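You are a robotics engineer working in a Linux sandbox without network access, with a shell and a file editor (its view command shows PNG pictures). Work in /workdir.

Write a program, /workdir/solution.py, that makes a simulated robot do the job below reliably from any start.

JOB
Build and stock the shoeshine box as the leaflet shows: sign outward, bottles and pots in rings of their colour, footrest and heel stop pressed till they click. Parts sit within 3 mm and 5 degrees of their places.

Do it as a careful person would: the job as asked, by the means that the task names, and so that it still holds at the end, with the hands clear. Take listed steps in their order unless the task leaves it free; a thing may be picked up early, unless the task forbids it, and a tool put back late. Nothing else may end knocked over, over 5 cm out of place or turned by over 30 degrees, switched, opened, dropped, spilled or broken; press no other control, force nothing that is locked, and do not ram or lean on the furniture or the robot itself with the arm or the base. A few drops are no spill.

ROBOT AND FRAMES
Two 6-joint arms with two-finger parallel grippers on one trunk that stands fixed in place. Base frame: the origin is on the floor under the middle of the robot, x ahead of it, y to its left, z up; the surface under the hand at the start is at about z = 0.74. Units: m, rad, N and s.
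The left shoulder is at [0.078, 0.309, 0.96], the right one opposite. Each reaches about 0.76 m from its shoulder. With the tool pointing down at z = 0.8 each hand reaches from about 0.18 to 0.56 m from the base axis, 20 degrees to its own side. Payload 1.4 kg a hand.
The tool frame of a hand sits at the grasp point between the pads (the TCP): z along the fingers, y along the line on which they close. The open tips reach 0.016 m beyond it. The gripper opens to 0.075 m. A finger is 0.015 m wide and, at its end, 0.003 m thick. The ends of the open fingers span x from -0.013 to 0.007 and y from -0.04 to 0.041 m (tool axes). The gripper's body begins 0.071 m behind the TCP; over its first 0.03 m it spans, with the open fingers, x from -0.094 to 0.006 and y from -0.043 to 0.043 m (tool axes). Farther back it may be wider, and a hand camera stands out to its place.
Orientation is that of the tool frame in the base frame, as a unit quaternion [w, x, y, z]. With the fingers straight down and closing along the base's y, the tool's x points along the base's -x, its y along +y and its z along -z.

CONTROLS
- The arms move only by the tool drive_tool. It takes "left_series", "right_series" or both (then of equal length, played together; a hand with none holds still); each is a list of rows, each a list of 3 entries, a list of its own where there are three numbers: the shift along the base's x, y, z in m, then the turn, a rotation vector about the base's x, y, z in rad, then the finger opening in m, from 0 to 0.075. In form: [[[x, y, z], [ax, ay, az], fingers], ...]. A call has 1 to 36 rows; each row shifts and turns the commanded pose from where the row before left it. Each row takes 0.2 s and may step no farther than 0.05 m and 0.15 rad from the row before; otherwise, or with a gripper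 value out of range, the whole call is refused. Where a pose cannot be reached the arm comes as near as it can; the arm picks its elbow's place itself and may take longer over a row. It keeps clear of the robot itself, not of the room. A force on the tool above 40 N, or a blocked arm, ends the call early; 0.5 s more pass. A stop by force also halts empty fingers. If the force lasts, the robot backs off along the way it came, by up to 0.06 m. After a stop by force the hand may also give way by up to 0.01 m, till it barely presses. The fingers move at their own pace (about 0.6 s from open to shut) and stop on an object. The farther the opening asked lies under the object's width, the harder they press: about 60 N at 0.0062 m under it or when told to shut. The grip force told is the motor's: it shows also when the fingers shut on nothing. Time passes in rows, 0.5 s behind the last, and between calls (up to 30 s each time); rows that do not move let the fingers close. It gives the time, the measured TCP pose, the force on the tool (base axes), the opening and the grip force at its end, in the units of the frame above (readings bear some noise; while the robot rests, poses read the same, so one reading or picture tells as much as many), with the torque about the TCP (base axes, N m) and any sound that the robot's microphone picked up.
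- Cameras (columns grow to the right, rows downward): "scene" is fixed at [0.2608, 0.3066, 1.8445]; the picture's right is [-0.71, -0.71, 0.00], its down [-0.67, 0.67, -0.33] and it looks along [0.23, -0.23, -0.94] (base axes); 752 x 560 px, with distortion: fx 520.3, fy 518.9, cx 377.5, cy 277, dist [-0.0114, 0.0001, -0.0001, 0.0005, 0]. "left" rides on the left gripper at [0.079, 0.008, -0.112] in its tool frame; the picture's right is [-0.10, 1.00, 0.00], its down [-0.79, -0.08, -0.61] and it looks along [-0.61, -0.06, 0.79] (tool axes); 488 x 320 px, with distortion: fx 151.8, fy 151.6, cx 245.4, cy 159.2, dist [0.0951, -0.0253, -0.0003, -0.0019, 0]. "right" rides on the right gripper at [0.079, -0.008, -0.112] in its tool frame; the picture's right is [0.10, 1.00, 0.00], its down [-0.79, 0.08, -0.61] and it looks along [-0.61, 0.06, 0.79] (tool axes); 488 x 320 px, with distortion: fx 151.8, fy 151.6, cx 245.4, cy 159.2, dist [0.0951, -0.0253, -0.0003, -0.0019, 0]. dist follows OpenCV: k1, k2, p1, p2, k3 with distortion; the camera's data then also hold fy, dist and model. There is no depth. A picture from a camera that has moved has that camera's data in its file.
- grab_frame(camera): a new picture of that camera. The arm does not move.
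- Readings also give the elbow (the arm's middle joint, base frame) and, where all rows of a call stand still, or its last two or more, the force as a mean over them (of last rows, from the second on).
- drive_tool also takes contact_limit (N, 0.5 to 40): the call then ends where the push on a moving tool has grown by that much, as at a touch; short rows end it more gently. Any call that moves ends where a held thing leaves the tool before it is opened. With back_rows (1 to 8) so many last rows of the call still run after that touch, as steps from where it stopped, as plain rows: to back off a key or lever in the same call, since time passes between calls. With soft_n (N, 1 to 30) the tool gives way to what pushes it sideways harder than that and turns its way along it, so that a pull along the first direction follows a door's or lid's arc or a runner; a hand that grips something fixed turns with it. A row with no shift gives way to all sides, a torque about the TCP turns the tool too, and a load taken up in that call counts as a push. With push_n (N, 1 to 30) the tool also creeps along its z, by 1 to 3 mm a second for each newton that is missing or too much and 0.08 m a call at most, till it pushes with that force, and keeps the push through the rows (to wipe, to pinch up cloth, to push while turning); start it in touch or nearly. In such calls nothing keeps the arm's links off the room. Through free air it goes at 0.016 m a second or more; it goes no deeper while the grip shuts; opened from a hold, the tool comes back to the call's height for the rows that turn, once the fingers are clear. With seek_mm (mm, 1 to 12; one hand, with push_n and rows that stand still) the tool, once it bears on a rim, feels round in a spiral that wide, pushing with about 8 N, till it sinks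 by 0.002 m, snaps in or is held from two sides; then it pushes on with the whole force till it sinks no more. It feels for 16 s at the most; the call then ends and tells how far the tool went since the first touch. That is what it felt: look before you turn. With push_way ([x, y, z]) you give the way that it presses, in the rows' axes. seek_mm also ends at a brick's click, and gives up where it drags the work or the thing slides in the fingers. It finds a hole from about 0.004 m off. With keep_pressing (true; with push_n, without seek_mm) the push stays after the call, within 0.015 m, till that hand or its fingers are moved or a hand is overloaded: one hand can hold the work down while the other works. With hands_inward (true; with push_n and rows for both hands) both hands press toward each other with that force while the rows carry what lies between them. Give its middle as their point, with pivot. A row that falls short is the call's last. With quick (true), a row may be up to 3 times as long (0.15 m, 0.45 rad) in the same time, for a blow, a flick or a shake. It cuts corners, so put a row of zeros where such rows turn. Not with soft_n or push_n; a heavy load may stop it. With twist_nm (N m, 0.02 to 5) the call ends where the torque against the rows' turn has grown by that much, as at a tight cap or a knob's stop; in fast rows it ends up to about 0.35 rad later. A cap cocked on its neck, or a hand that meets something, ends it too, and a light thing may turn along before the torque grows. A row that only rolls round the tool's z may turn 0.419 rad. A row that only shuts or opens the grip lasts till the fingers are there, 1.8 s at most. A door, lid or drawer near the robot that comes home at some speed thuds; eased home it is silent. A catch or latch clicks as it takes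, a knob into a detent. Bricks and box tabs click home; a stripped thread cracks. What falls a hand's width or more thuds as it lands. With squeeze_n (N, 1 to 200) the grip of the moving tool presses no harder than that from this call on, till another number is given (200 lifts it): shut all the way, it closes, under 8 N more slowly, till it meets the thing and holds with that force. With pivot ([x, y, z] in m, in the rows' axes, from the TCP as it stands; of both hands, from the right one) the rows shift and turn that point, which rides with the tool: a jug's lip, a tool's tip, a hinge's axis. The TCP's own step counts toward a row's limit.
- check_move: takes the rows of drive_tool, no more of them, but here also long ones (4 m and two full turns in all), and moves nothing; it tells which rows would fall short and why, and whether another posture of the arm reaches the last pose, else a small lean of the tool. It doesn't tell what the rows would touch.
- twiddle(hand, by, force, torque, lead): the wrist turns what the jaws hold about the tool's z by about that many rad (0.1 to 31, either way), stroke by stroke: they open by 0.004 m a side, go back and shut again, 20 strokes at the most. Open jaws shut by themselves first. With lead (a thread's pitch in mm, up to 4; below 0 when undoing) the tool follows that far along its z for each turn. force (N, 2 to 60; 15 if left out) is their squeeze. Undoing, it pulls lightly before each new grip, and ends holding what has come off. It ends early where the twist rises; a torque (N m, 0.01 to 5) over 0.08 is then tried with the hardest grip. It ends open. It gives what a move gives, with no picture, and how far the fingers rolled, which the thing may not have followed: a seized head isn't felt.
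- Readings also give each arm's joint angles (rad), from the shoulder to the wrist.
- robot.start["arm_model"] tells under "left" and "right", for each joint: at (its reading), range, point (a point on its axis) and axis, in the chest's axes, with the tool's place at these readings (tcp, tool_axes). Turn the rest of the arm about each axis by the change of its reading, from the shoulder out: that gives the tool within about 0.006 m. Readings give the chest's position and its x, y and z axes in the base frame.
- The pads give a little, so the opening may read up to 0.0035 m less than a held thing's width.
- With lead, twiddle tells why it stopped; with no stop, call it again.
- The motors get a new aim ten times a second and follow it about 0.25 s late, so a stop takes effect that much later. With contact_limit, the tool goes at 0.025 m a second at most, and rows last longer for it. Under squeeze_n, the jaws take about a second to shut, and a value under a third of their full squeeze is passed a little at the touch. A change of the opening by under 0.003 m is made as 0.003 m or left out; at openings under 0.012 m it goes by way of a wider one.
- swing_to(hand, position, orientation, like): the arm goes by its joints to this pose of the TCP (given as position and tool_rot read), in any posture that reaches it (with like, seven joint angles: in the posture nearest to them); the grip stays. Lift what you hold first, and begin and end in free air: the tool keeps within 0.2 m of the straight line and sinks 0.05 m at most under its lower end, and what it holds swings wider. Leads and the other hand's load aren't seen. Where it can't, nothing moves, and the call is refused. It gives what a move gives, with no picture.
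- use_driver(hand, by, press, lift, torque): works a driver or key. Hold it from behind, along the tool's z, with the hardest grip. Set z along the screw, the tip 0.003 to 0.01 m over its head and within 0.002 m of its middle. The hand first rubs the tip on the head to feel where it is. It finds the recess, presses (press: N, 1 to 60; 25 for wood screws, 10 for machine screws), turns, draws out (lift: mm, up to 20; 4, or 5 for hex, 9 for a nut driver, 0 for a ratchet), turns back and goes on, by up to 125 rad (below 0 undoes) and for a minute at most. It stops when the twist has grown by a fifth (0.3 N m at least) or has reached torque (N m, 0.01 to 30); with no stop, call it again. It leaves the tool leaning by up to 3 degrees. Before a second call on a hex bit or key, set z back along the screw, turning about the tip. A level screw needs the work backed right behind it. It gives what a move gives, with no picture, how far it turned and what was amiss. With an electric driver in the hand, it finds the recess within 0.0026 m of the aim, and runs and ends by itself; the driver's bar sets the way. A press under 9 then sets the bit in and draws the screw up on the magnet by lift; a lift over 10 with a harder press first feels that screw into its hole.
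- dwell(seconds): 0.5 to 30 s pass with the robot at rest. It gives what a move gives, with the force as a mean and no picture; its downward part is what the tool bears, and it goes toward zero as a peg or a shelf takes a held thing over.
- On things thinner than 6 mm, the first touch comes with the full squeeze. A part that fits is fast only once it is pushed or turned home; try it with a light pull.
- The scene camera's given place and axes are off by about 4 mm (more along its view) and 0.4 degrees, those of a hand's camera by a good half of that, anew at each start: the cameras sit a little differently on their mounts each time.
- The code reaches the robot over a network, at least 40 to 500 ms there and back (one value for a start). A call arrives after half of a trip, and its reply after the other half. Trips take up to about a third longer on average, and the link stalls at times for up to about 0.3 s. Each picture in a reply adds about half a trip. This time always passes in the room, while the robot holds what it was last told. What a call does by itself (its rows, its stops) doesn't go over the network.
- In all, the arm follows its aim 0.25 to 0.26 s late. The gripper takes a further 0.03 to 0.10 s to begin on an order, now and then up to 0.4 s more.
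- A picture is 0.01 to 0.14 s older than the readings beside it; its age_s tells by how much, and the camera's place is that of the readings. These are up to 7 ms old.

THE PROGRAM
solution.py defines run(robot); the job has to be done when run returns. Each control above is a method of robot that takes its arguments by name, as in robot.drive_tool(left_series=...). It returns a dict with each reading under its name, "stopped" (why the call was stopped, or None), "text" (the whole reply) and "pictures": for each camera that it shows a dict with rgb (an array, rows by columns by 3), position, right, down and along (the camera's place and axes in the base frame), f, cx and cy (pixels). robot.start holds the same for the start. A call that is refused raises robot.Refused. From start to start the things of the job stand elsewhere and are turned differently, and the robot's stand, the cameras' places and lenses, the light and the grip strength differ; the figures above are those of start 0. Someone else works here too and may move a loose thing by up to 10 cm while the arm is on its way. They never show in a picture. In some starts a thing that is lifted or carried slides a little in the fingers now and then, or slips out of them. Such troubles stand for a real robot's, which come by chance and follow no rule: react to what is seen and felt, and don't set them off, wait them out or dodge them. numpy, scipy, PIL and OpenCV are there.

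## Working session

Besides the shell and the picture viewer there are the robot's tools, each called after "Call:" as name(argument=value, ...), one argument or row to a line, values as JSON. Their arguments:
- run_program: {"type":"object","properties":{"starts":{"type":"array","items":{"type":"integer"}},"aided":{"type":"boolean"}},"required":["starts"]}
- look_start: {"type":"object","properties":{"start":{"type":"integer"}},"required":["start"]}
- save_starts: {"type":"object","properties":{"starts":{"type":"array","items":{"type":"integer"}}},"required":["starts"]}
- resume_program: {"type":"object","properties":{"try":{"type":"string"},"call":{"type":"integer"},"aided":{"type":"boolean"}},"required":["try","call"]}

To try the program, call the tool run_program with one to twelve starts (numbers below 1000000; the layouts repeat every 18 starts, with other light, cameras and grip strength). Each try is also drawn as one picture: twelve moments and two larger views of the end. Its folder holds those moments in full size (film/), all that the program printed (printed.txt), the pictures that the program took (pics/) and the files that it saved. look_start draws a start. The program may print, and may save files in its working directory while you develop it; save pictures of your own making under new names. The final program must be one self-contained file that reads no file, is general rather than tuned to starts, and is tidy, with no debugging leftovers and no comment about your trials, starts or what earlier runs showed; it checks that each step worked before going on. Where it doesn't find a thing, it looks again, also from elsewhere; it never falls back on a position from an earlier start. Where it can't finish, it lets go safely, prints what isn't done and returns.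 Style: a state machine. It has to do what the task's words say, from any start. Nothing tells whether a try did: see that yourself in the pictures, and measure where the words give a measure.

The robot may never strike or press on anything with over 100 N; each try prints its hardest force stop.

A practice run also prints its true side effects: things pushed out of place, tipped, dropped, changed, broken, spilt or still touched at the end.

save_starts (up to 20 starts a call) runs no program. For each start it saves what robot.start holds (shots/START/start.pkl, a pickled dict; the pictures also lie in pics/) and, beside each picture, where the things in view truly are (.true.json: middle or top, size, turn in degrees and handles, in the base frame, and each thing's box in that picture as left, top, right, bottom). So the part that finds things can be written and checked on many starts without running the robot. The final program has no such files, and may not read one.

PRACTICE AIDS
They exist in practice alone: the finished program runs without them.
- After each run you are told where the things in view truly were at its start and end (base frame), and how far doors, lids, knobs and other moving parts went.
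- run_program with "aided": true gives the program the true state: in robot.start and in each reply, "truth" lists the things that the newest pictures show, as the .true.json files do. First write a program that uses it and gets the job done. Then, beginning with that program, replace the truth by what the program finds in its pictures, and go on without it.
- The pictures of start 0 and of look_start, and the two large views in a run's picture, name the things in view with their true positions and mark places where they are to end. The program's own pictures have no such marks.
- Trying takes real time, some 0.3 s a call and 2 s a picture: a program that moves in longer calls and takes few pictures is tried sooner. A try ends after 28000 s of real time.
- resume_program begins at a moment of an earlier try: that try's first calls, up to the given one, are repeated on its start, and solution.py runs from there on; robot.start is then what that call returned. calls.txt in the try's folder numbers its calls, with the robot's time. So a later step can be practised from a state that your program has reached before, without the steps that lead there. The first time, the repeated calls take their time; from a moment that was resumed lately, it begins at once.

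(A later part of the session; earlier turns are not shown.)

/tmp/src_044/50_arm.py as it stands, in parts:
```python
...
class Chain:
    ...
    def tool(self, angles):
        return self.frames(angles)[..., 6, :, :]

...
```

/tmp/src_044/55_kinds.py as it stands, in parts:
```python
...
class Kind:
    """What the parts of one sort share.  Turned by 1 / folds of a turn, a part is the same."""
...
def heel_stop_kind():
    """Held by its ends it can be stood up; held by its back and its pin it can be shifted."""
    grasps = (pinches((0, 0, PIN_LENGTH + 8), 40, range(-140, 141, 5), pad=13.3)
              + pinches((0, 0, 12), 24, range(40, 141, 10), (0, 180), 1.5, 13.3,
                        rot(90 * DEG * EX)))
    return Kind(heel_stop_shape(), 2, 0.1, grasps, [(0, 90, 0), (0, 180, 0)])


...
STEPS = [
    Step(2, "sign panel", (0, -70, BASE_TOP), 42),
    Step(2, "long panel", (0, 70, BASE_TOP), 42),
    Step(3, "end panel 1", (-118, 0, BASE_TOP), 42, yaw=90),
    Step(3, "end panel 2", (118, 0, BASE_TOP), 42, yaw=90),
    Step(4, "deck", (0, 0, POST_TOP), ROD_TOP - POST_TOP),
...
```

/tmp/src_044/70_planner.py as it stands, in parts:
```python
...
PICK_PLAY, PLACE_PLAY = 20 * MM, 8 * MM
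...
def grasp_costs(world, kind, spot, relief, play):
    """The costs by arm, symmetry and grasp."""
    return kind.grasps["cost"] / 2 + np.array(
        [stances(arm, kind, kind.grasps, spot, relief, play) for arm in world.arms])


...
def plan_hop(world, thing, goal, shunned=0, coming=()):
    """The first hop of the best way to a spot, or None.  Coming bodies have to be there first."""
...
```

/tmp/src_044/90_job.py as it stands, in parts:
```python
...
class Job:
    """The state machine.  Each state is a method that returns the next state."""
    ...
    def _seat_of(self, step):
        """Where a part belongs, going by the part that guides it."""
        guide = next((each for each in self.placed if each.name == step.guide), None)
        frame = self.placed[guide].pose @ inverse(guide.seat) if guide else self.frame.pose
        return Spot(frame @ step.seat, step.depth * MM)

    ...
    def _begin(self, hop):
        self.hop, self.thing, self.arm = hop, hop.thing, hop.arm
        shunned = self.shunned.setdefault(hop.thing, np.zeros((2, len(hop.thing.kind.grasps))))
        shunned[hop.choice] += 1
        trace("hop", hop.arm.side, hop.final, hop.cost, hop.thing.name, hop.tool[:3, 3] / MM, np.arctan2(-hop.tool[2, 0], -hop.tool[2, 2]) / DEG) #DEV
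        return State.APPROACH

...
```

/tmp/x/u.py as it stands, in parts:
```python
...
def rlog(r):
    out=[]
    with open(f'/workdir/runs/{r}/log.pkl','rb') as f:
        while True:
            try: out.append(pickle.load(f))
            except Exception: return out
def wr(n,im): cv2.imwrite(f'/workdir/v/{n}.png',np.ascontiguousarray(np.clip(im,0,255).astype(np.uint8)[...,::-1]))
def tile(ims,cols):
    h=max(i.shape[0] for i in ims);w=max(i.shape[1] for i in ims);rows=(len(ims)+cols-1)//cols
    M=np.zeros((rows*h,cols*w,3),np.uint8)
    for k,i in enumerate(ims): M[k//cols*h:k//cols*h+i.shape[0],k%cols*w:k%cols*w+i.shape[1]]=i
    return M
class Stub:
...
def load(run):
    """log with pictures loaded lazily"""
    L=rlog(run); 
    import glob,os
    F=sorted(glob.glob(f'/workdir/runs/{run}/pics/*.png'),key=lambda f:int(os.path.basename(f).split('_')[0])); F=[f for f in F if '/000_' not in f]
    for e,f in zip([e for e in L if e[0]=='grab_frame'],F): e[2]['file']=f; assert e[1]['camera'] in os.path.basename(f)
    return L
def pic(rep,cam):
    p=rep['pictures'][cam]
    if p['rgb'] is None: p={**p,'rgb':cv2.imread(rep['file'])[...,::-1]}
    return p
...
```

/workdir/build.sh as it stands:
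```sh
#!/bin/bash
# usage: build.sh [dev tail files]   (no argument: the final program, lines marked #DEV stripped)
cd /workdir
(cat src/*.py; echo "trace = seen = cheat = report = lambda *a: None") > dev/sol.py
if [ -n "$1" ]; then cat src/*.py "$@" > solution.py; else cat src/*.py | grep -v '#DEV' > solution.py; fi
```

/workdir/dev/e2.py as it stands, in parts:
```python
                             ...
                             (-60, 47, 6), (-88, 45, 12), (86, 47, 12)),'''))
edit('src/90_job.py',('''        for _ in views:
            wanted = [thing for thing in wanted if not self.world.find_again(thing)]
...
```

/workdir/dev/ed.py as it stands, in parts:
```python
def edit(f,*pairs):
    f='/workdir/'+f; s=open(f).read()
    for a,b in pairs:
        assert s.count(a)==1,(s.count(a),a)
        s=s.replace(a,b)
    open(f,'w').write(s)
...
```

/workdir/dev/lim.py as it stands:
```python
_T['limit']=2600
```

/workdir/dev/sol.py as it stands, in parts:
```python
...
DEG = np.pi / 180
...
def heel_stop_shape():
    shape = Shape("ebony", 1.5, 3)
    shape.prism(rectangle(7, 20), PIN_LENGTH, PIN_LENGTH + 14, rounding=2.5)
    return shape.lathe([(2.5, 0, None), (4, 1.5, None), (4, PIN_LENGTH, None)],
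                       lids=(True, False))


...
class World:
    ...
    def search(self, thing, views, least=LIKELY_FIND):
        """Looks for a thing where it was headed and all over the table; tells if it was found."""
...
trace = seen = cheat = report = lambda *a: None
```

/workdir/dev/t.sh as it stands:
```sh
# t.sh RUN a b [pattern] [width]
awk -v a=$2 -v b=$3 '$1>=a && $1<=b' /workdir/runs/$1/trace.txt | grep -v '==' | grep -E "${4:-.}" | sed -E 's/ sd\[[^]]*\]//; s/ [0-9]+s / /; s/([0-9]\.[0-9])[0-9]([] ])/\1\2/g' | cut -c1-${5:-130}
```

View /workdir/v/ov.png

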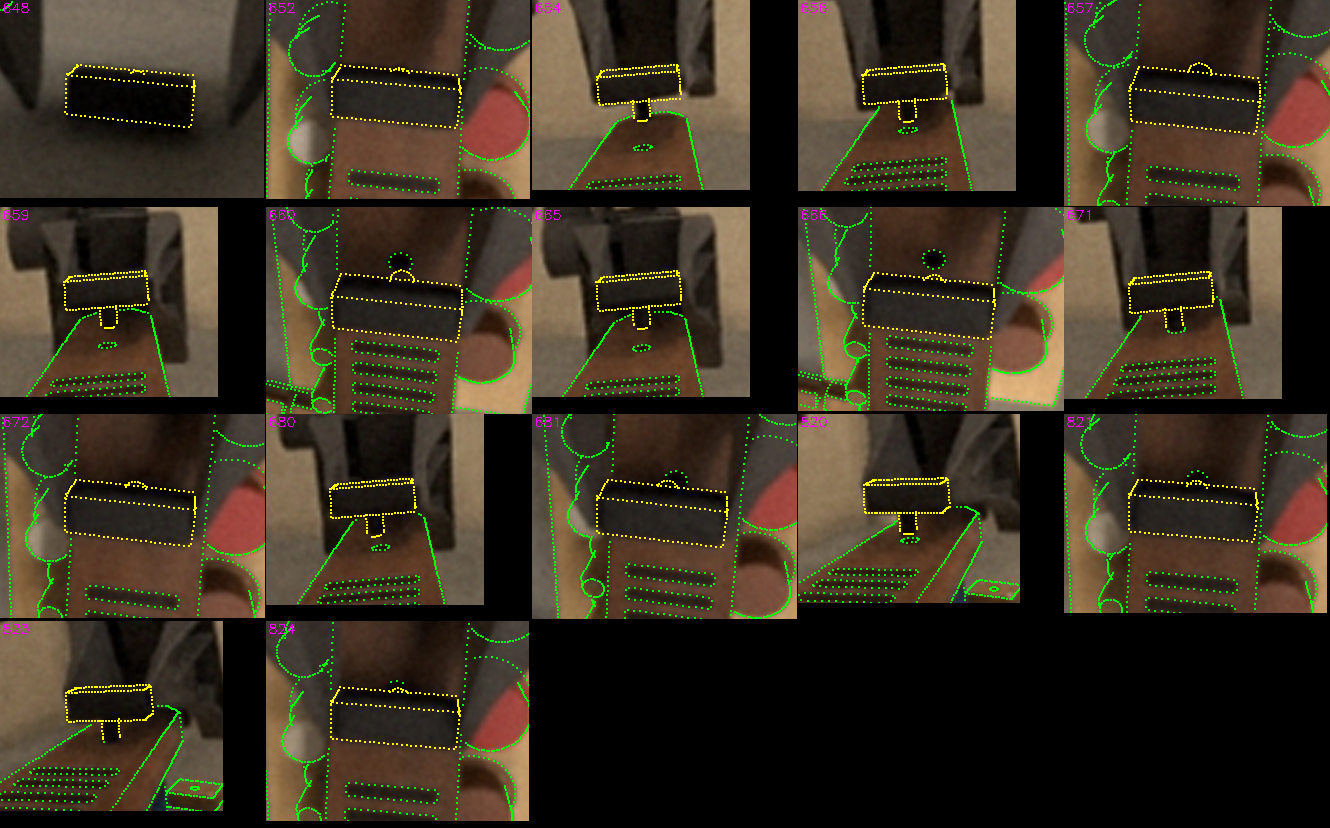

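```bash
cd /workdir && sed -n 60,218p src/70_planner.py; sed -n 1,49p src/55_kinds.py; grep -h "hop.*heel" runs/03[34]_*/trace.txt runs/04[34]_*/trace.txt -H | sed -E 's/runs.0(..)_start([0-9]+).trace.txt:[0-9]+ [0-9]+s hop (.)[a-z]* (.)[a-z]* ([0-9.]+) heel stop \[.*\] (-?[0-9]+).*/\1\2 \3\4 \5 p\6/' | awk '{if($1!=p)printf "\n%s:",$1; p=$1; printf " %s %s %s,",$2,$3,$4}' | cut -c1-110 | paste -sd' '
```

```text
        for level in reversed(range(len(MARGINS))):
            hit = self.depth(points, level) > -0.5 * MM
            owners, points = owners[hit], points[hit]
            kept[owners] = level
        return TIGHTNESS[kept]


@dataclasses.dataclass
class Spot:
    """A place for a part, and how far the part has to slide straight up to leave it."""

    pose: np.ndarray
    depth: float = 0.0


@dataclasses.dataclass(eq=False)
class Hop:
    """One arm takes a thing by a grasp and brings it to a spot."""

    thing: Thing
    arm: Arm
    tool: np.ndarray
    lean: float
    width: float
    opening: float
    spot: Spot
    final: bool
    cost: float
    choice: tuple

    @property
    def grip(self):
        return self.thing.tipped(self.lean) @ self.tool


def strain(arm, tools, depth, least_leeway=0.04):
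    """A cost for tool poses that lean, or near which the arm is hard to steer."""
    angles = arm.solve(np.array([tools, shifted(tools, (depth + HOVER) * EZ)]))
    leeway = arm.leeway(angles)
    cramp = np.exp(-np.maximum(leeway, 0) / 0.08)
    cost = (3 * cramp + 12 * bool(depth) * cramp ** 2 + 0.3 * angles[..., 4] ** 2
            + 20 * np.minimum(angles[..., 2] + 0.7, 0) ** 2 + 0.15 * angles[..., 5] ** 2
            + 2 * (1 + tools[..., 2, 2]))
    fit = (leeway > least_leeway) & (tools[..., 2, 2] < -0.1) & (abs(tools[..., 2, 1]) < 0.26)
    return np.where(fit, cost, np.inf).max(axis=0)


def stances(arm, kind, grasps, spot, relief, play, **limits):
    """The costs of holding a part at a spot, for each of its symmetries and each grasp."""
    tools = spot.pose @ kind.symmetries[:, None] @ grasps["tool"]
    cost = strain(arm, tools, spot.depth, **limits)
    for width in np.unique(grasps["width"]):
        chosen = np.isfinite(cost) & (grasps["width"] == width)
        if chosen.any():
            angles = arm.solve(tools[chosen])
            cost[chosen] += (relief.tightness(arm.points(angles, width + play))
                             + np.where(arm.self_clearance(angles) < 0.085, np.inf, 0))
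    return cost


def holding(arm, spot, relief):
    """The cost of bringing a part to a spot as it is held, and the best symmetry for it."""
    kind, grasp = arm.held.kind, np.array([(inverse(arm.held.local), arm.gap, 0, 0)], GRASP)
    just_over = Spot(shifted(spot.pose, (3 if spot.depth else 9) * MM * EZ), spot.depth)
    costs = stances(arm, kind, grasp, just_over, relief, PLACE_PLAY / 2, least_leeway=-0.02)
    return costs.min(), kind.symmetries[costs.argmin()]


def widest_opening(arm, relief):
    """How far the fingers can open where they are."""
    openings = np.minimum(arm.gap + np.linspace(PICK_PLAY, PLACE_PLAY, 4) + MM, FULL_OPENING)
    return next((opening for opening in openings
                 if relief.tightness(arm.points(arm.posture[None], opening)) < 3), openings[-1])


def better_place(world, frame, steps):
    """A place near by where the frame is much easier to build on, or None."""
    def trouble(place, step):
        part = world.things[step.name]
        tools = place @ step.seat @ part.kind.symmetries[:, None] @ part.kind.grasps["tool"]
        arms = sorted(world.arms, key=lambda arm: norm(arm.stand.pose[:3, 3] - part.middle))
        near, far = (strain(arm, tools, step.depth * MM, 0.2).min() for arm in arms)
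        return min(near, far + HOP_COST, 3 * HOP_COST)

    def cost(place):
        return (sum(trouble(place, step) for step in steps)
                + norm(twist_between(frame.pose, place).reshape(2, 3)) @ (HOP_COST / 0.06, 5))

    steps = [step for step in steps if world.things[step.name].kind.folds < ROUND]
    relief = Relief(world, *world.family(frame))
    places = [nudged(frame.home, np.r_[shift, yaw * DEG * EZ])
              for shift in compass(12) * FRAME_SHIFT for yaw in range(-20, 21, 10)]
    best = min((place for place in places
                if relief.depth(apply(place, frame.shape.skin), 4).max() < 2 * MM),
               key=cost, default=frame.pose)
    return Spot(best) if cost(best) < cost(frame.pose) else None


def free_spots(world, kind, relief):
    """Places spread over the table where a part can be set down for a new grasp."""
    centres = grid(np.arange(0.24, 0.67, 0.02), np.arange(-0.42, 0.6, 0.02), [TABLE_Z])
    for rest in kind.rests:
        rest = shifted(rest, -apply(rest, kind.shape.middle)[0] * (1, 1, 0))
        footprint = apply(rest, kind.shape.skin) * (1, 1, 0)
        yaws, count = (1, 30) if kind.folds == ROUND and rest[2, 2] > 0.99 else (12, 18)
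        for yaw in np.arange(yaws) * 30 * DEG:
            points = centres[:, None] + apply(turned(EZ, yaw), footprint)
            free = centres[((relief.depth(points) < MM) & world.over_table(points, 0.03)).all(1)]
            apart = 1 - norm(free - (0.4, 0, TABLE_Z))
            for _ in range(min(len(free), count)):
                centre = free[np.argmax(apart)]
                apart = np.minimum(apart, norm(free - centre))
                yield Spot(pose(centre) @ turned(EZ, yaw) @ rest)


def grasp_costs(world, kind, spot, relief, play):
    """The costs by arm, symmetry and grasp."""
    return kind.grasps["cost"] / 2 + np.array(
        [stances(arm, kind, kind.grasps, spot, relief, play) for arm in world.arms])


def taking_costs(world, thing, relief):
    return np.array([grasp_costs(world, thing.kind, Spot(thing.tipped(lean)), relief, play)
                     + np.where(abs(lean) > thing.kind.grasps["lean"], np.inf, cost)
                     for lean, play, cost in TAKES])


def gets_hemmed_in(world, thing, coming):
    """Whether a thing will be much harder to take once these bodies are there."""
    now, later = (taking_costs(world, thing, Relief(world, thing, extra=extra)).min()
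                  for extra in ((), coming))
    return later > now + HOP_COST


def plan_hop(world, thing, goal, shunned=0, coming=()):
    """The first hop of the best way to a spot, or None.  Coming bodies have to be there first."""
    kind, relief = thing.kind, Relief(world, thing, extra=coming)
    takes = taking_costs(world, thing, Relief(world, thing))
    taking = takes.min(axis=(0, 2)) + shunned
    spots, onward = [goal], np.zeros(1)
    leaving = grasp_costs(world, kind, goal, relief, PLACE_PLAY).min(axis=1)[None]
    if coming or (taking + leaving).min() > HOP_COST + taking.min() + leaving.min():
        spots += free_spots(world, kind, relief)
        leaving = np.array([*leaving, *(grasp_costs(world, kind, spot, relief, PICK_PLAY).min(1)
                                        for spot in spots[1:])])
        between = np.array([(each + leaving).min(axis=(1, 2)) for each in leaving]) + HOP_COST
        onward = np.r_[0, between[1:, 0]]
        for _ in range(2):
            onward = np.minimum(onward, (between + onward).min(axis=1))
        onward[0] = np.inf if coming else 0
    total = taking + leaving + onward[:, None, None]
    spot, arm, grasp = np.unravel_index(np.argmin(total), total.shape)
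    thing.dbg=(taking.min(1),leaving[0].min(1),taking[arm,grasp],leaving[spot,arm,grasp],spot) #DEV
    if not np.isfinite(total.min()):
        return None
    take, symmetry = divmod(np.argmin(takes[:, arm, :, grasp]), kind.folds)
    (lean, play, _), (tool, width, *_) = TAKES[take], kind.grasps[grasp]
    return Hop(thing, world.arms[arm], kind.symmetries[symmetry] @ tool, lean, width,
               min(width + play, FULL_OPENING), spots[spot], spot == 0, total.min(), (arm, grasp))


# ------------------------------------------------------------------------------- parts

ROUND = 24
GRASP = np.dtype([("tool", float, (4, 4)), ("width", float), ("cost", float), ("lean", float)])


def pinches(point, width, pitches, yaws=(0,), cost=0.0, pad=3, turn=np.eye(3), most_lean=13):
    """Grasps that put the spot of the pads which lies `pad` mm beyond the TCP on a point."""
    return [(pose(np.array(point) * MM, turn) @ hand_pose((0, 0, 0), yaw * DEG, pitch * DEG)
             @ pose(-pad * MM * EZ), width * MM, cost, most_lean)
            for yaw in yaws for pitch in pitches]


class Kind:
    """What the parts of one sort share.  Turned by 1 / folds of a turn, a part is the same."""

    def __init__(self, shape, folds, weight=0.0, grasps=(), rests=((0, 0, 0),), supports=()):
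        self.shape, self.folds, self.weight = shape, folds, weight
        self.slim = np.ptp(shape.corners[:, 2]) > 1.5 * np.ptp(shape.corners[:, 1])
        self.grasps = np.array([grasp for grasp in grasps if not PALM[0].holds_any(
            apply(inverse(grasp[0]), shape.skin), 3 * MM)], GRASP)
        self.symmetries = np.array([turned(EZ, 2 * np.pi * i / folds) for i in range(folds)])
        turns = [turned(np.array(rest), DEG) for rest in rests]
        self.rests = [shifted(turn, -apply(turn, shape.corners)[:, 2].min() * EZ) for turn in turns]
        self.perches = [shifted(self.rests[0], height * MM * EZ) for height in supports]


def round_kind(shape, weight, *grips):
    """Each grip is given as (height, width, spot of the pads, cost)."""
    grasps = []
    for (height, width, pad, cost), pitch in itertools.product(grips, range(-120, 121, 10)):
        seen_end_on = np.exp(-((pitch + 35) / 20) ** 2)
        grasps += pinches((0, 0, height), width, [pitch], cost=cost + 4 * seen_end_on, pad=pad)
    return Kind(shape, ROUND, weight, grasps, [(0, 0, 0), (0, 90, 0)])


def panel_kind(name):
    """A panel is best held so that one of its ends lies under the hand's camera.  A hand that
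    has to lean takes it with the very fingertips, as a full grip would wedge it in the rack."""
    offsets = ({0: 0.0, 20: 0.3, -15: 0.3, -27: 0.6, -37: 1.0} if "end" in name
               else {42: 0.0, 62: 0.6, 10: 2.0})
    grasps = []
    for (offset, cost), (sign, yaw) in itertools.product(offsets.items(), ((-1, 0), (1, 180))):
        grasps += pinches((sign * offset, 0, 32), 6, range(-30, 51, 10), [yaw], cost, most_lean=7)
        grasps += pinches((sign * offset, 0, 37), 6, (25, 40), [yaw], cost + 12, 16, most_lean=15)
    return Kind(panel_shape(name), 1 if "sign" in name else 2, 0.3, grasps)

 3337: rF 10.55 p95, rF 10.70 p90, rT 1.44 p55, 3338: rF 11.06 p-95, rT 1.85 p55, 3339: rF 10.50 p90, rT 1.49 p55, 3342: rF 11.25 p-70, lT 1.96 p-35, lT 1.06 p15, 335: lF 15.22 p120, lT 3.88 p65, 3361: rF 11.50 p110, lT 1.67 p-45, lT 0.59 p-0, lT 0.59 p5, 3362: rF 11.03 p-95, rT 1.55 p55, 3363: rF 11.01 p-95, rT 1.75 p55, 3364: rF 10.67 p90, rT 1.54 p55, 3365: rF 10.53 p90, rT 1.50 p55, 3366: rF 13.46 p-50, 3368: rF 10.79 p85, rT 1.39 p55, rT 0.62 p25, 3467: lF 13.48 p158, lT 1.77 p55, 3469: rF 11.73 p120, rT 1.82 p55, lT 1.67 p45, 3470: rF 10.96 p-85, lT 1.67 p55, 3471: rF 10.83 p85, rT 1.42 p55, 3472: rF 10.56 p90, rT 1.55 p55, 3473: rF 10.55 p95, rF 10.70 p90, rT 1.44 p55, 3474: rF 11.05 p-95, rT 1.85 p55, lT 1.79 p-25, 3475: rF 10.50 p90, rT 1.49 p55, 3476: rT 1.91 p55, 3477: lF 15.29 p120, lT 3.99 p65, 3478: rF 11.37 p-70, lT 2.13 p-35, lT 1.06 p15, 3484: rF 13.36 p-50, lT 1.77 p55, 43103: lF 13.44 p158, lT 1.73 p55, 43112: rT 1.93 p55, rF 13.90 p158, rF 14.46 p168, rF 14.90 p158, 43113: lF 15.11 p120, lT 3.94 p65, 43114: rF 11.37 p-70, lT 2.06 p-35, rF 10.99 p-90, rT 1.85 p55, 43115: rF 11.47 p110, lT 1.74 p-45, lT 0.58 p-0, 43116: rF 11.12 p-95, rT 1.62 p55, lT 0.53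 p20, 43117: rF 11.04 p-95, lT 1.94 p-35, rT 0.73 p25, 43119: rF 10.52 p90, rT 1.49 p55, 44112: rT 1.91 p55, 44120: rF 12.92 p-50, lT 1.76 p55, 44121: lF 13.43 p158, lT 1.73 p55, 44122: rF 10.79 p85, rT 1.39 p55, 44123: rF 11.72 p120, rT 1.82 p55, 44124: rT 6.92 p-50, rT 1.86 p-45, rT 1.95 p-40, lT 0.81 p30, 44125: rF 10.83 p85, rT 1.43 p55, 44126: rF 10.56 p90, rT 1.54 p55, 44127: rF 10.55 p95, rF 10.70 p90, rT 1.44 p55, 4474: rF 11.06 p-95, rT 1.86 p55, lT 1.72 p-20,
```

```bash
cd /workdir && grep -n "HOP_COST =\|HOP_COST," src/*.py | head -2; cat > dev/hb.py <<'EOF'
# final hops of the heel stop: pitch, landings, presses
import glob,re,sys,collections
R=collections.defaultdict(list)
for f in [f for a in sys.argv[1:] for f in sorted(glob.glob(f'/workdir/runs/{a}_*/trace.txt'))]:
    cur=None
    for l in open(f):
        m=re.search(r'hop (.)\w+ (\w+) \S+ heel stop \[.*\] (-?\d+)',l)
        if m:
            cur=[f.split('/')[-2][9:]+m[1],0,''] if m[2]=='True' else None
            if cur: R[int(m[3])].append(cur)
        elif cur:
            cur[1]+='== BACK_OUT' in l; cur[2]+='S'*('== SET_ASIDE' in l)+'p'*(' press ' in l)+'!'*('snap' in l)
for p in sorted(R): print(p,*['%s:%d%s'%tuple(c) for c in R[p]])
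EOF
python dev/hb.py 033 034 043 044; cd dev; ./t.sh 044_start126 660 730 "entered|moved|hop|watch" 100
```

```text
src/70_planner.py:12:HOP_COST = 9.0
src/70_planner.py:142:        return min(near, far + HOP_COST, 3 * HOP_COST)
-50 124r:9S
-45 61l:0pp 115l:0pp 124r:9S
-40 124r:7pp
-35 42l:0pp 78l:0pp 114l:0 117l:2pp
-25 74l:0p!p
-20 74l:0p!p
0 61l:0ppppp 115l:0pp!p
5 61l:0pppp!p
15 42l:0pp!p 78l:0p!p
20 116l:0pp!p
25 68r:0pp!p 117r:0pp!p
30 124l:0p!p
45 69l:0p!p
55 37r:0pp!p 38r:0p!p 39r:1pp!p 62r:0p!p 63r:2pp!p 64r:0p!p 65r:0p!p 68r:0pp 67l:0pp!p 69r:6ppppp 70l:0p!p 71r:0p!p 72r:0p!p 73r:0pp!p 74r:0S 75r:1pp!p 76r:0p!p 84l:0pp!p 103l:0p!p 112r:1S 114r:1p!p 116r:1pp 119r:1pp!p 112r:0pp!p 120l:0p!p 121l:0pp!p 122r:0p!p 123r:0p!p 125r:0p!p 126r:4pp!p 127r:0p!p 74r:1pp
65 5l:0p!p 77l:0p!p 113l:0p!p
660 watch left heel stop [-0.5 -0.2 0.9 -1.5 0.6 0.5] 1.35
671 entered 2.2 fit 0.86
683 entered 1.5 fit 0.69
698 entered 1.2 fit 0.70
710 entered 2.1 fit 0.66
719 entered 5.0 fit 0.70
```

```bash
cd /workdir/dev && export OMP_NUM_THREADS=1 OPENBLAS_NUM_THREADS=1 && grep -n "def nod" -A22 ../src/50_arm.py; python - <<'EOF'
from u import *; import sol as S
L=load('044_start124'); n=0; ims=[]
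for k,kw,e in L[1:]:
    if k in('drive_tool','grab_frame','dwell','swing_to'): n+=1
    if k=='drive_tool' and (655<=n<=701 or 818<n<834 or 990<n<998):
        print(n,len(kw.get('right_series',[])),np.array(e['right_position'])*1e3,np.array(e['right_wrist_force']),np.array(e['right_joint angles'])[[0,1,3,4,5,6]])
    if k=='grab_frame' and n in(680,823,996): ims.append(pic(e,kw['camera'])['rgb'][::-1,::-1]**.6*9.5)
wr('a',tile(ims,3))
EOF
```

```text
371:    def nod(self, rise, point):
372-        """Raises or lowers a point on the tool by the shoulder alone, which keeps its aim best."""
373-        goal = self.angles + self._shoulder_turn(self.posture, rise, point)
374-        self._drive(np.linspace(self.angles, goal, int(abs(rise) / (5 * MM)) + 2)[1:], False)
375-
376-    def feel_way(self, early, goal, sways):
377-        """Goes slowly past one pose to another, swaying ever wider so as to find an opening."""
378-        share = np.linspace(0, 1, 31)[1:, None]
379-        early, goal = self.solve(np.array([early, goal]))
380-        waves = (1 + share) * np.sin(np.pi * share * (5, 7)[:len(sways)])
381-        self._drive(self.angles + np.sqrt(share) * (early - self.posture) + share * (goal - early)
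382-                    + waves @ sways, False)
383-
384-    def strength(self, point):
385-        """The hardest press through a point that does not wind the wrist up too far."""
386-        return 0.4 / abs(self._lead(self.posture, 1.0, point)).max()
387-
388-    def press(self, force, point):
389-        """Presses down through a point for a moment, and eases off without ever pulling."""
390-        forces = np.r_[np.arange(4, force, 4), [force] * 3, np.arange(force, 3, -6), 3]
391-        self._send(self._neutral(self.angles)
392-                   + np.outer(-forces, self._lead(self.posture, 1.0, point)))
393-
655 13 [428.2 -67.  924. ] [1.4 0.7 0.1] [0.18 0.62 1.69 0.77 0.61 1.59]
658 27 [426.6 -70.8 923.4] [-2.3  0.4 -0.2] [0.15 0.72 1.71 0.7  0.34 1.5 ]
661 7 [427.  -71.1 923.5] [-3.   0.1  2.2] [0.15 0.73 1.71 0.71 0.33 1.5 ]
664 7 [427.5 -71.2 924.2] [-1.3 -1.1  2. ] [0.15 0.73 1.71 0.71 0.32 1.5 ]
667 24 [429.9 -69.6 920.2] [-0.5 -0.5 -1.5] [0.17 0.65 1.69 0.74 0.54 1.54]
670 8 [429.6 -70.  917.7] [-2.7  0.2  1.8] [0.17 0.67 1.69 0.74 0.53 1.54]
673 7 [429.  -70.6 923.9] [-0.6 -0.4 -0.4] [0.16 0.65 1.69 0.76 0.52 1.54]
676 10 [429.8 -68.7 922. ] [-0.6 -0.5 -0.4] [0.16 0.67 1.71 0.7  0.47 1.54]
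679 8 [429.7 -69.1 922.7] [-1.1 -1.7  4. ] [0.16 0.68 1.71 0.69 0.44 1.54]
682 7 [429.  -69.4 928.4] [ 0.1 -0.1 -0.6] [0.16 0.67 1.71 0.71 0.43 1.55]
685 9 [428.5 -69.9 922. ] [-2.1 -0.1 -0.8] [0.16 0.67 1.71 0.71 0.47 1.53]
688 8 [427.8 -70.  920.2] [-2.7 -0.7  3.6] [0.16 0.68 1.71 0.71 0.45 1.53]
691 7 [428.6 -70.5 927.7] [-0.9  0.  -0.2] [0.16 0.67 1.71 0.72 0.44 1.53]
694 7 [427.1 -68.3 921.4] [0.3 0.1 0.7] [0.16 0.68 1.71 0.7  0.44 1.53]
697 7 [427. -68. 922.] [-0.9 -1.1  0.5] [0.16 0.68 1.72 0.69 0.43 1.53]
700 8 [426.  -68.1 920.8] [-0.6 -1.   2.3] [0.16 0.7  1.72 0.69 0.4  1.53]
819 12 [427.2 -66.2 924.4] [ 0.8 -0.5 -1.1] [0.18 0.64 1.7  0.74 0.54 1.59]
822 8 [426.4 -65.9 920.1] [-2.   0.7  1.2] [0.18 0.66 1.7  0.74 0.52 1.59]
825 7 [425.8 -66.3 925.1] [-0.6  0.5 -0.6] [0.18 0.65 1.7  0.76 0.52 1.59]
828 8 [429.9 -67.4 924.9] [ 0.2  0.3 -0.8] [0.17 0.64 1.68 0.76 0.55 1.58]
831 8 [429.6 -67.6 919.9] [ 0.9 -0.4  2.1] [0.17 0.66 1.68 0.76 0.53 1.58]
992 6 [430.3 -66.6 925.6] [ 0.9  0.6 -0.5] [0.2  0.59 1.64 0.84 0.73 1.62]
995 8 [429.1 -66.6 914.2] [-0.2  0.5 -0.3] [0.2  0.62 1.64 0.84 0.72 1.62]
```

View /workdir/v/a.png

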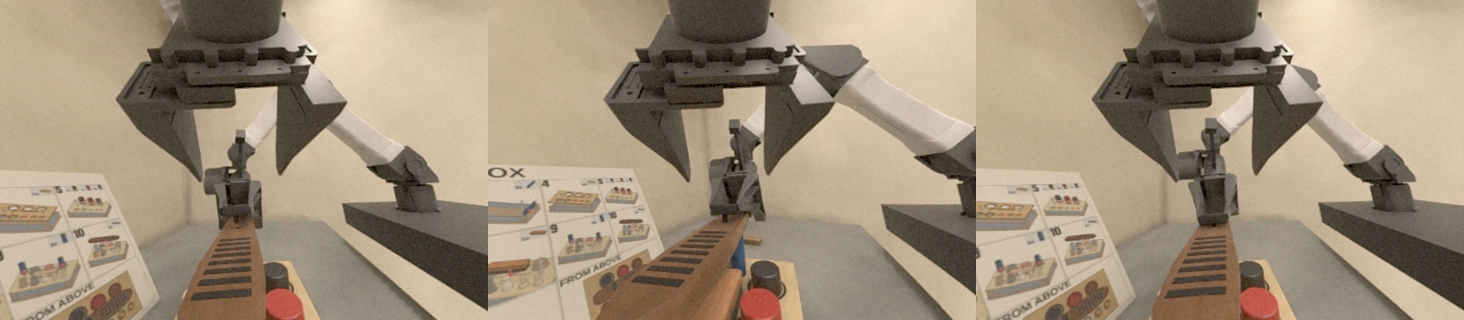

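```bash
cd /workdir/dev && export OMP_NUM_THREADS=1 OPENBLAS_NUM_THREADS=1 && python - <<'EOF'
from ed import *
edit('src/55_kinds.py',
 ('''        self.symmetries = np.array([turned''','''        self.seating_costs = np.zeros(len(self.grasps))
        self.symmetries = np.array([turned'''),
 ('''    return Kind(heel_stop_shape(), 2, 0.1, grasps, [(0, 90, 0), (0, 180, 0)])
''','''    kind = Kind(heel_stop_shape(), 2, 0.1, grasps, [(0, 90, 0), (0, 180, 0)])
    # A hand that leans back, camera on top, cannot see the pin and comes down on the footrest.
    kind.seating_costs = 30 * np.maximum(kind.grasps["tool"][:, 2, 0] - np.sin(25 * DEG), 0)
    return kind
'''))
edit('src/70_planner.py',
 ('''    leaving = grasp_costs(world, kind, goal, relief, PLACE_PLAY).min(axis=1)[None]
''','''    leaving = kind.seating_costs + grasp_costs(world, kind, goal, relief, PLACE_PLAY).min(1)[None]
'''))
edit('src/90_job.py',
 ('''        shunned[hop.choice] += 1
''','''        shunned[hop.choice] += 1 + shunned[hop.choice]
'''))
EOF
cd ..; ./build.sh; cd dev; cat > hp.py <<'EOF'
# plans all hops of the heel stop from the logged belief
from u import *; import glob, sol as S
for run in [r.split('/')[-1] for a in sys.argv[1:] for r in sorted(glob.glob(f'/workdir/runs/{a}'))]:
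    L=rlog(run); held=[]
    for k,kw,e in L:
        if k=='belief': b=e
        if k=='trace' and e['a'][1:]==('APPROACH','heel stop') and b['things']['footrest'][2,3]>.8: break
    J=S.Job(Stub(L[0][2])); W=J.world; W.table=b['table']
    for a,s in zip(W.arms,b['stands']): a.stand.local=s
    for n,P in b['things'].items(): W.things[n].local=P; W.things[n].known=True
    t=W.things['heel stop']; out=[]
    for _ in range(4):
        h=S.plan_hop(W,t,J._seat_of(S.STEPS[-1]))
        if not h: out.append('NONE'); break
        out.append('%s%s %.1f p%.0f'%(h.arm.side[0],str(h.final)[0],h.cost,np.degrees(np.arctan2(-h.tool[2,0],-h.tool[2,2]))))
        if h.final: break
        t.local=h.spot.pose
    print(run[9:],int(run[9:])%18,out,flush=True)
EOF
(python hp.py 044_start124 043_start114 043_start115 043_start117 033_start42 033_start61 > /tmp/a.txt 2>&1 & python hp.py 044_start120 044_start121 043_start113 044_start112 034_start78 > /tmp/b.txt 2>&1; wait); cat /tmp/a.txt /tmp/b.txt; grep -n "fell short" -B12 -A3 ../src/50_arm.py; grep -n "def self_clearance" -A14 ../src/50_arm.py;  grep -n '"brush"' -A3 ../src/55_kinds.py | head; grep -h "text.*out of reach" ../runs/04[34]_*/trace.txt ../runs/03[34]_*/trace.txt -H | sed -E 's/.*runs.(.*).trace.txt:([0-9]+).*can: /\1 \2 /' | cut -c1-150 | grep -v start120
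```

```text
124 16 ['rF 11.0 p-85', 'lT 1.7 p55']
114 6 ['rF 11.4 p-70', 'rT 1.9 p55']
115 7 ['lF 12.4 p110', 'lT 2.6 p55']
117 9 ['rF 11.0 p-95', 'rT 1.8 p55']
42 6 ['rF 15.8 p-70', 'lT 6.5 p-35']
61 7 ['rF 16.1 p110', 'lT 6.3 p-35']
120 12 ['lT 1.8 p55']
121 13 ['lT 1.8 p55']
113 5 ['rF 15.4 p-90', 'lT 6.3 p-35']
112 4 ['rF 15.7 p-90', 'lT 6.4 p-35']
78 6 ['rF 15.9 p-70', 'lT 6.6 p-35']
279-        for goal, opening in zip(self.as_read.tool(commands), openings):
280-            twist = twist_between(self.command, goal)
281-            count = int(max(norm(twist[:3]) / 0.049, norm(twist[3:]) / 0.148)) + 1
282-            row = np.round(twist / count, ROW_DIGITS)
283-            rows += [[*row.reshape(2, 3).tolist(), float(opening)]] * count
284-            self.command, self.opening = nudged(self.command, count * row), opening
285-        for first in range(0, len(rows), 36):
286-            series = {self.side + "_series": rows[first:first + 36]}
287-            self.note(self.robot.drive_tool(**series))
288-            if self.reply["stopped"] or "out of reach" in self.reply["text"]:
289-                self.command, self.adrift = self._read_tool(), True
290-                self.balks += not self.reply["stopped"]
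291:                raise Mishap(self.reply["stopped"] or f"the {self.side} arm fell short")
292-
293-    def _reset_command(self):
294-        """Makes the commanded pose known again, by sending the arm to where it is."""
162:    def self_clearance(self, angles):
163-        """How far the hand's camera stays from the middle lines of its own arm."""
164-        frames = self.frames(angles)
165-        camera = apply(frames[..., 6, :, :], self.camera_mount[1].middle[None])
166-        starts, links = frames[..., 1:3, :3, 3], np.diff(frames[..., 1:4, :3, 3], axis=-2)
167-        share = np.clip(dot(camera - starts, links) / dot(links, links), 0, 1)
168-        return norm(camera - starts - links * share[..., None]).min(axis=-1)
169-
170-
171-class Arm(Limb):
172-    """Drives one arm and learns how it differs from its readings and its commands."""
173-
174-    def __init__(self, robot, side, ground):
175-        sign = 1 if side == "left" else -1
176-        foot = pose(np.round(robot.start["chest position"], 3) + (0.06, sign * 0.3, 0))
108:        "brush": bar_kind(brush_shape(), 2, 0.4, 23, (0, 31, 0), (-15, 31, 0.2), (15, 31, 0.2),
109-                          (-28, 31, 0.6), (28, 31, 0.6)),
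110-        **{colour + " bottle": round_kind(bottle_shape(colour), 0.5, (90, 22, 3, 0),
111-                                          (62, 30, 9, 0.3)) for colour in BOTTLE_WELLS},
--
149:    Step(8, "brush", (0, 0, DECK_TOP - RECESS_DEPTH), RECESS_DEPTH, "deck", has_play=True),
150-    Step(9, "pillar 1", (-ROD_X, 0, DECK_TOP), ROD_TOP - DECK_TOP),
151-    Step(9, "pillar 2", (ROD_X, 0, DECK_TOP), ROD_TOP - DECK_TOP),
152-    Step(10, "footrest", (0, 0, DECK_TOP + 70), ROD_TOP - DECK_TOP - 70, clicks=True),
044_start127 631 row 7 (row 7: the arm would meet the robot's body; short by 0.005 m and 0.0 rad)
044_start74 248 row 20 (row 20: joint 4 at its end (1 is at the shoulder); short by 0.004 m and 0.017 rad)
033_start37 681 row 6 (row 6: the arm would meet the robot's body; short by 0.003 m and 0.0 rad)
033_start66 83 row 4 (row 4: the arm would meet the other arm; short by 0.012 m and 0.035 rad)
033_start66 87 row 3 (row 3: the arm would meet the other arm; short by 0.031 m and 0.105 rad)
033_start66 91 row 3 (row 3: the arm would meet the other arm; short by 0.038 m and 0.14 rad)
033_start66 95 row 3 (row 3: the arm would meet the other arm; short by 0.039 m and 0.14 rad)
033_start66 99 row 3 (row 3: the arm would meet the other arm; short by 0.037 m and 0.14 rad)
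033_start66 103 row 3 (row 3: the arm would meet the other arm; short by 0.039 m and 0.14 rad)
033_start66 107 row 3 (row 3: the arm would meet the other arm; short by 0.038 m and 0.14 rad)
033_start66 111 row 3 (row 3: the arm would meet the other arm; short by 0.038 m and 0.14 rad)
033_start66 115 row 3 (row 3: the arm would meet the other arm; short by 0.039 m and 0.14 rad)
033_start66 119 row 3 (row 3: the arm would meet the other arm; short by 0.037 m and 0.14 rad)
033_start66 122 row 3 (row 3: the arm would meet the other arm; short by 0.041 m and 0.14 rad)
033_start66 125 row 3 (row 3: the arm would meet the other arm; short by 0.04 m and 0.14 rad)
033_start66 129 row 3 (row 3: the arm would meet the other arm; short by 0.036 m and 0.14 rad)
033_start66 132 row 3 (row 3: the arm would meet the other arm; short by 0.041 m and 0.14 rad)
033_start66 135 row 3 (row 3: the arm would meet the other arm; short by 0.041 m and 0.14 rad)
033_start66 138 row 3 (row 3: the arm would meet the other arm; short by 0.035 m and 0.122 rad)
033_start66 141 row 3 (row 3: the arm would meet the other arm; short by 0.041 m and 0.14 rad)
033_start66 144 row 3 (row 3: the arm would meet the other arm; short by 0.038 m and 0.14 rad)
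033_start66 148 row 3 (row 3: the arm would meet the other arm; short by 0.037 m and 0.14 rad)
033_start66 152 row 3 (row 3: the arm would meet the other arm; short by 0.038 m and 0.14 rad)
033_start66 156 row 3 (row 3: the arm would meet the other arm; short by 0.035 m and 0.14 rad)
033_start66 160 row 3 (row 3: the arm would meet the other arm; short by 0.039 m and 0.14 rad)
033_start66 164 row 3 (row 3: the arm would meet the other arm; short by 0.036 m and 0.14 rad)
033_start66 168 row 3 (row 3: the arm would meet the other arm; short by 0.037 m and 0.14 rad)
033_start66 172 row 3 (row 3: the arm would meet the other arm; short by 0.038 m and 0.14 rad)
033_start66 176 row 3 (row 3: the arm would meet the other arm; short by 0.036 m and 0.122 rad)
033_start66 180 row 3 (row 3: the arm would meet the other arm; short by 0.038 m and 0.122 rad)
033_start66 184 row 3 (row 3: the arm would meet the other arm; short by 0.035 m and 0.122 rad)
033_start66 188 row 3 (row 3: the arm would meet the other arm; short by 0.039 m and 0.14 rad)
033_start66 192 row 3 (row 3: the arm would meet the other arm; short by 0.036 m and 0.122 rad)
033_start66 196 row 3 (row 3: the arm would meet the other arm; short by 0.036 m and 0.122 rad)
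033_start66 200 row 3 (row 3: the arm would meet the other arm; short by 0.035 m and 0.122 rad)
033_start66 204 row 3 (row 3: the arm would meet the other arm; short by 0.036 m and 0.122 rad)
033_start66 208 row 3 (row 3: the arm would meet the other arm; short by 0.036 m and 0.122 rad)
033_start66 212 row 3 (row 3: the arm would meet the other arm; short by 0.035 m and 0.14 rad)
033_start66 216 row 3 (row 3: the arm would meet the other arm; short by 0.036 m and 0.122 rad)
033_start66 220 row 3 (row 3: the arm would meet the other arm; short by 0.036 m and 0.14 rad)
033_start66 224 row 3 (row 3: the arm would meet the other arm; short by 0.039 m and 0.14 rad)
033_start66 228 row 3 (row 3: the arm would meet the other arm; short by 0.036 m and 0.14 rad)
033_start66 232 row 3 (row 3: the arm would meet the other arm; short by 0.035 m and 0.122 rad)
033_start66 236 row 3 (row 3: the arm would meet the other arm; short by 0.038 m and 0.14 rad)
033_start66 240 row 3 (row 3: the arm would meet the other arm; short by 0.035 m and 0.122 rad)
033_start66 244 row 3 (row 3: the arm would meet the other arm; short by 0.033 m and 0.122 rad)
033_start66 248 row 3 (row 3: the arm would meet the other arm; short by 0.036 m and 0.14 rad)
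033_start66 252 row 3 (row 3: the arm would meet the other arm; short by 0.034 m and 0.122 rad)
033_start66 256 row 3 (row 3: the arm would meet the other arm; short by 0.037 m and 0.14 rad)
033_start66 260 row 3 (row 3: the arm would meet the other arm; short by 0.036 m and 0.122 rad)
033_start66 264 row 3 (row 3: the arm would meet the other arm; short by 0.039 m and 0.14 rad)
033_start66 268 row 3 (row 3: the arm would meet the other arm; short by 0.038 m and 0.14 rad)
033_start66 272 row 3 (row 3: the arm would meet the other arm; short by 0.039 m and 0.14 rad)
033_start66 276 row 3 (row 3: the arm would meet the other arm; short by 0.035 m and 0.122 rad)
033_start66 280 row 3 (row 3: the arm would meet the other arm; short by 0.036 m and 0.122 rad)
033_start66 284 row 3 (row 3: the arm would meet the other arm; short by 0.037 m and 0.122 rad)
033_start66 288 row 3 (row 3: the arm would meet the other arm; short by 0.037 m and 0.122 rad)
033_start66 292 row 3 (row 3: the arm would meet the other arm; short by 0.035 m and 0.122 rad)
033_start66 296 row 3 (row 3: the arm would meet the other arm; short by 0.035 m and 0.122 rad)
033_start66 300 row 3 (row 3: the arm would meet the other arm; short by 0.033 m and 0.122 rad)
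033_start66 304 row 3 (row 3: the arm would meet the other arm; short by 0.035 m and 0.14 rad)
033_start66 308 row 3 (row 3: the arm would meet the other arm; short by 0.038 m and 0.14 rad)
033_start66 312 row 3 (row 3: the arm would meet the other arm; short by 0.036 m and 0.122 rad)
033_start66 316 row 3 (row 3: the arm would meet the other arm; short by 0.036 m and 0.122 rad)
034_start73 729 row 6 (row 6: the arm would meet the robot's body; short by 0.004 m and 0.0 rad)
034_start84 565 row 7 (row 7: the arm would meet the robot's body; short by 0.004 m and 0.0 rad) / head pan, tilt: [0.056, 1.049]
034_start84 571 row 7 (row 7: the arm would meet the robot's body; short by 0.004 m and 0.0 rad) / head pan, tilt: [0.056, 1.049]
034_start84 577 row 7 (row 7: the arm would meet the robot's body; short by 0.004 m and 0.0 rad) / head pan, tilt: [0.056, 1.049]
034_start84 583 row 7 (row 7: the arm would meet the robot's body; short by 0.003 m and 0.0 rad) / head pan, tilt: [0.056, 1.049]
034_start84 589 row 7 (row 7: the arm would meet the robot's body; short by 0.004 m and 0.0 rad) / head pan, tilt: [0.056, 1.049]
034_start84 595 row 7 (row 7: the arm would meet the robot's body; short by 0.004 m and 0.0 rad) / head pan, tilt: [0.056, 1.049]
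034_start84 601 row 7 (row 7: the arm would meet the robot's body; short by 0.005 m and 0.0 rad) / head pan, tilt: [0.056, 1.049]
034_start84 607 row 7 (row 7: the arm would meet the robot's body; short by 0.004 m and 0.0 rad) / head pan, tilt: [0.056, 1.049]
034_start84 613 row 7 (row 7: the arm would meet the robot's body; short by 0.003 m and 0.0 rad) / head pan, tilt: [0.056, 1.049]
034_start84 619 row 7 (row 7: the arm would meet the robot's body; short by 0.005 m and 0.0 rad) / head pan, tilt: [0.056, 1.049]
```

```bash
cd /workdir/dev && export OMP_NUM_THREADS=1 OPENBLAS_NUM_THREADS=1 && sed -n 293,330p ../src/50_arm.py; python - <<'EOF'
from u import *
for run,a,b in(('044_start120',557,566),('044_start127',628,632)):
    n=0
    for k,kw,e in rlog(run)[1:]:
        if k in('drive_tool','grab_frame','dwell','swing_to'):
            n+=1
            if a<=n<=b and k!='grab_frame': print(n,k,len(kw.get('right_series',[])),np.sum([r[0] for r in kw.get('right_series',[])],0)*1e3,np.array(e['right_position'])*1e3,np.array(e['right_joint angles'])[[0,1,3,4,5,6]],[l[55:260] for l in e['text'].split('\n') if 'reach' in l])
EOF
sed -i "s/    t=W.things\['heel stop'\]; out=\[\]/    t=W.things['heel stop']; out=[]; J.placed[S.STEPS[-2]]=W.things['footrest']/" hp.py
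(python hp.py 044_start124 043_start114 043_start115 043_start117 033_start42 033_start61 > /tmp/a.txt 2>&1 & python hp.py 043_start113 044_start112 034_start78 033_start5 034_start77 > /tmp/b.txt 2>&1; wait); cat /tmp/a.txt /tmp/b.txt
```

```text
    def _reset_command(self):
        """Makes the commanded pose known again, by sending the arm to where it is."""
        here = self._read_tool()
        position, orientation, like = (list(self.reply[f"{self.side}_{name}"])
                                       for name in ("position", "tool_rot", "joint angles"))
        with contextlib.suppress(self.robot.Refused):
            self.note(self.robot.swing_to(hand=self.side, position=position,
                                          orientation=orientation, like=like))
            self.command, self.adrift = here, False

    def _jitter(self):
        """The covariance of where the joints stop, around where they were sent."""
        inverse_rates = np.linalg.pinv(self.rates(self.angles, self.pose[:3, 3]), 1e-3)
        return inverse_rates @ spread(0.35, 0.08) @ inverse_rates.T + np.diag(0.8 * LEAD_DOUBT) ** 2

    def _learn_band(self, lag, ways, travel):
        keep = np.exp(-(norm(travel) + 0.1) / np.array([1.0, 12.0]))
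        lag = lag + self.band[:, 0] * (1 - keep[0])
        self.band *= keep
        self.band_doubt *= np.outer(keep, keep)
        self.band_doubt += np.diag(1 - keep ** 2) * LEAD_DOUBT[:, None, None] ** 2
        jitter = np.diag(self._jitter())
        lag = lag + 0.7 * np.sqrt(jitter) * ways * (ways * travel < 0.3 * ways * (travel + lag))
        slopes = np.c_[abs(ways), ways]
        cross = dot(self.band_doubt, slopes[:, None])
        gain = cross / (dot(cross, slopes) + jitter)[:, None]
        self.band_doubt -= gain[:, :, None] * cross[:, None]
        self.band += gain * np.clip(lag, -0.015, 0.015)[:, None]

    def _drive(self, path, free):
        """Goes through these readings, leading each joint by what its friction takes."""
        start = self.angles
        steps = np.diff(path, axis=0, prepend=[start])
        ways = np.sign(steps) * (abs(steps) > 1e-4)
        leads = ways * (FRICTION_LEAD + LOAD_LEAD * abs(self._levers(path)) + self.band[:, 1])
        rest = self._neutral(path[-1])
        self._send(np.vstack([self._neutral(start) + 0.7 * leads[0], self._neutral(path) + leads,
                              *[rest + leads[-1]] * 3, rest]))
557 drive_tool 11 [-58.  -69.    0.6] [ 256.  -434.8  809.1] [-0.59  0.15  2.39  0.46  1.53 -0.24] []
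558 drive_tool 1 [-0.4  1.  -0.3] [ 256.2 -434.6  809.1] [-0.59  0.15  2.39  0.46  1.53 -0.24] []
560 drive_tool 11 [  0.7  -0.9 -39.5] [ 256.2 -435.5  774. ] [-0.59  0.26  2.44  0.3   1.52 -0.24] ["an: row 7 (row 7: the arm would meet the robot's body; short by 0.004 m and 0.0 rad)"]
561 dwell 0 0.0 [ 256.2 -435.5  773.2] [-0.59  0.27  2.44  0.29  1.52 -0.24] []
562 swing_to 0 0.0 [ 256.1 -435.4  773.2] [-0.59  0.27  2.44  0.29  1.53 -0.24] []
563 drive_tool 10 [ 1.2 -1.  37.1] [ 257.9 -437.   809. ] [-0.59  0.14  2.4   0.45  1.53 -0.24] []
564 drive_tool 1 [ 0.6 -0.7 -0.6] [ 258. -437.  809.] [-0.59  0.14  2.4   0.45  1.53 -0.24] []
566 drive_tool 11 [ -1.4   0.9 -39.6] [ 255.4 -435.2  773.1] [-0.59  0.27  2.44  0.3   1.53 -0.24] ["an: row 7 (row 7: the arm would meet the robot's body; short by 0.003 m and 0.0 rad)"]
628 drive_tool 16 [ -48.   211.2 -174.2] [235.6 -85.7 801.8] [0.83 0.31 2.21 0.52 1.61 0.51] []
629 drive_tool 1 [-1.5  0.8 -0.7] [235.1 -85.2 801.9] [0.83 0.31 2.21 0.52 1.61 0.51] []
631 drive_tool 11 [  1.8   0.2 -38.8] [235.8 -84.3 771.1] [0.83 0.4  2.25 0.38 1.61 0.51] ["an: row 7 (row 7: the arm would meet the robot's body; short by 0.005 m and 0.0 rad)"]
632 dwell 0 0.0 [235.8 -84.3 770.9] [0.83 0.4  2.25 0.38 1.61 0.51] []
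124 16 ['rF 11.0 p-85', 'lT 1.7 p55']
114 6 ['rF 11.4 p-70', 'rT 1.9 p55']
115 7 ['lF 12.4 p110', 'lT 2.6 p55']
117 9 ['rF 11.0 p-95', 'rT 1.8 p55']
42 6 ['rF 11.4 p-70', 'rT 1.9 p55']
61 7 ['lF 12.4 p110', 'lT 2.6 p55']
113 5 ['lT 4.6 p65']
112 4 ['rT 1.9 p55']
78 6 ['rF 11.4 p-70', 'rT 1.9 p55']
5 5 ['lT 4.5 p65']
77 5 ['lT 4.6 p65']
```

```bash
cd /workdir && ./build.sh && cp solution.py /tmp/final_045.py && ./build.sh dev/rec.py dev/lim.py && python -m py_compile solution.py && cp -r src /tmp/src_045 && cat > dev/ev.sh <<'EOF'
for r in /workdir/runs/$1_*; do echo "$(basename $r): snaps $(grep -c snap $r/trace.txt); $(grep -E 'mishap|thud|pop|gone' $r/trace.txt | cut -d' ' -f3- | sed -E 's/stopped in row [0-9]+//' | cut -c1-60 | sort | uniq -c | tr -s ' ' | tr '\n' ';') $(grep -E '== (SET_ASIDE|BACK_OUT|FIND)' $r/trace.txt | cut -d' ' -f4- | sort | uniq -c | tr -s ' ' | tr '\n' ';')"; done
EOF
chmod +x dev/ev.sh
```

```text
(no output)
```

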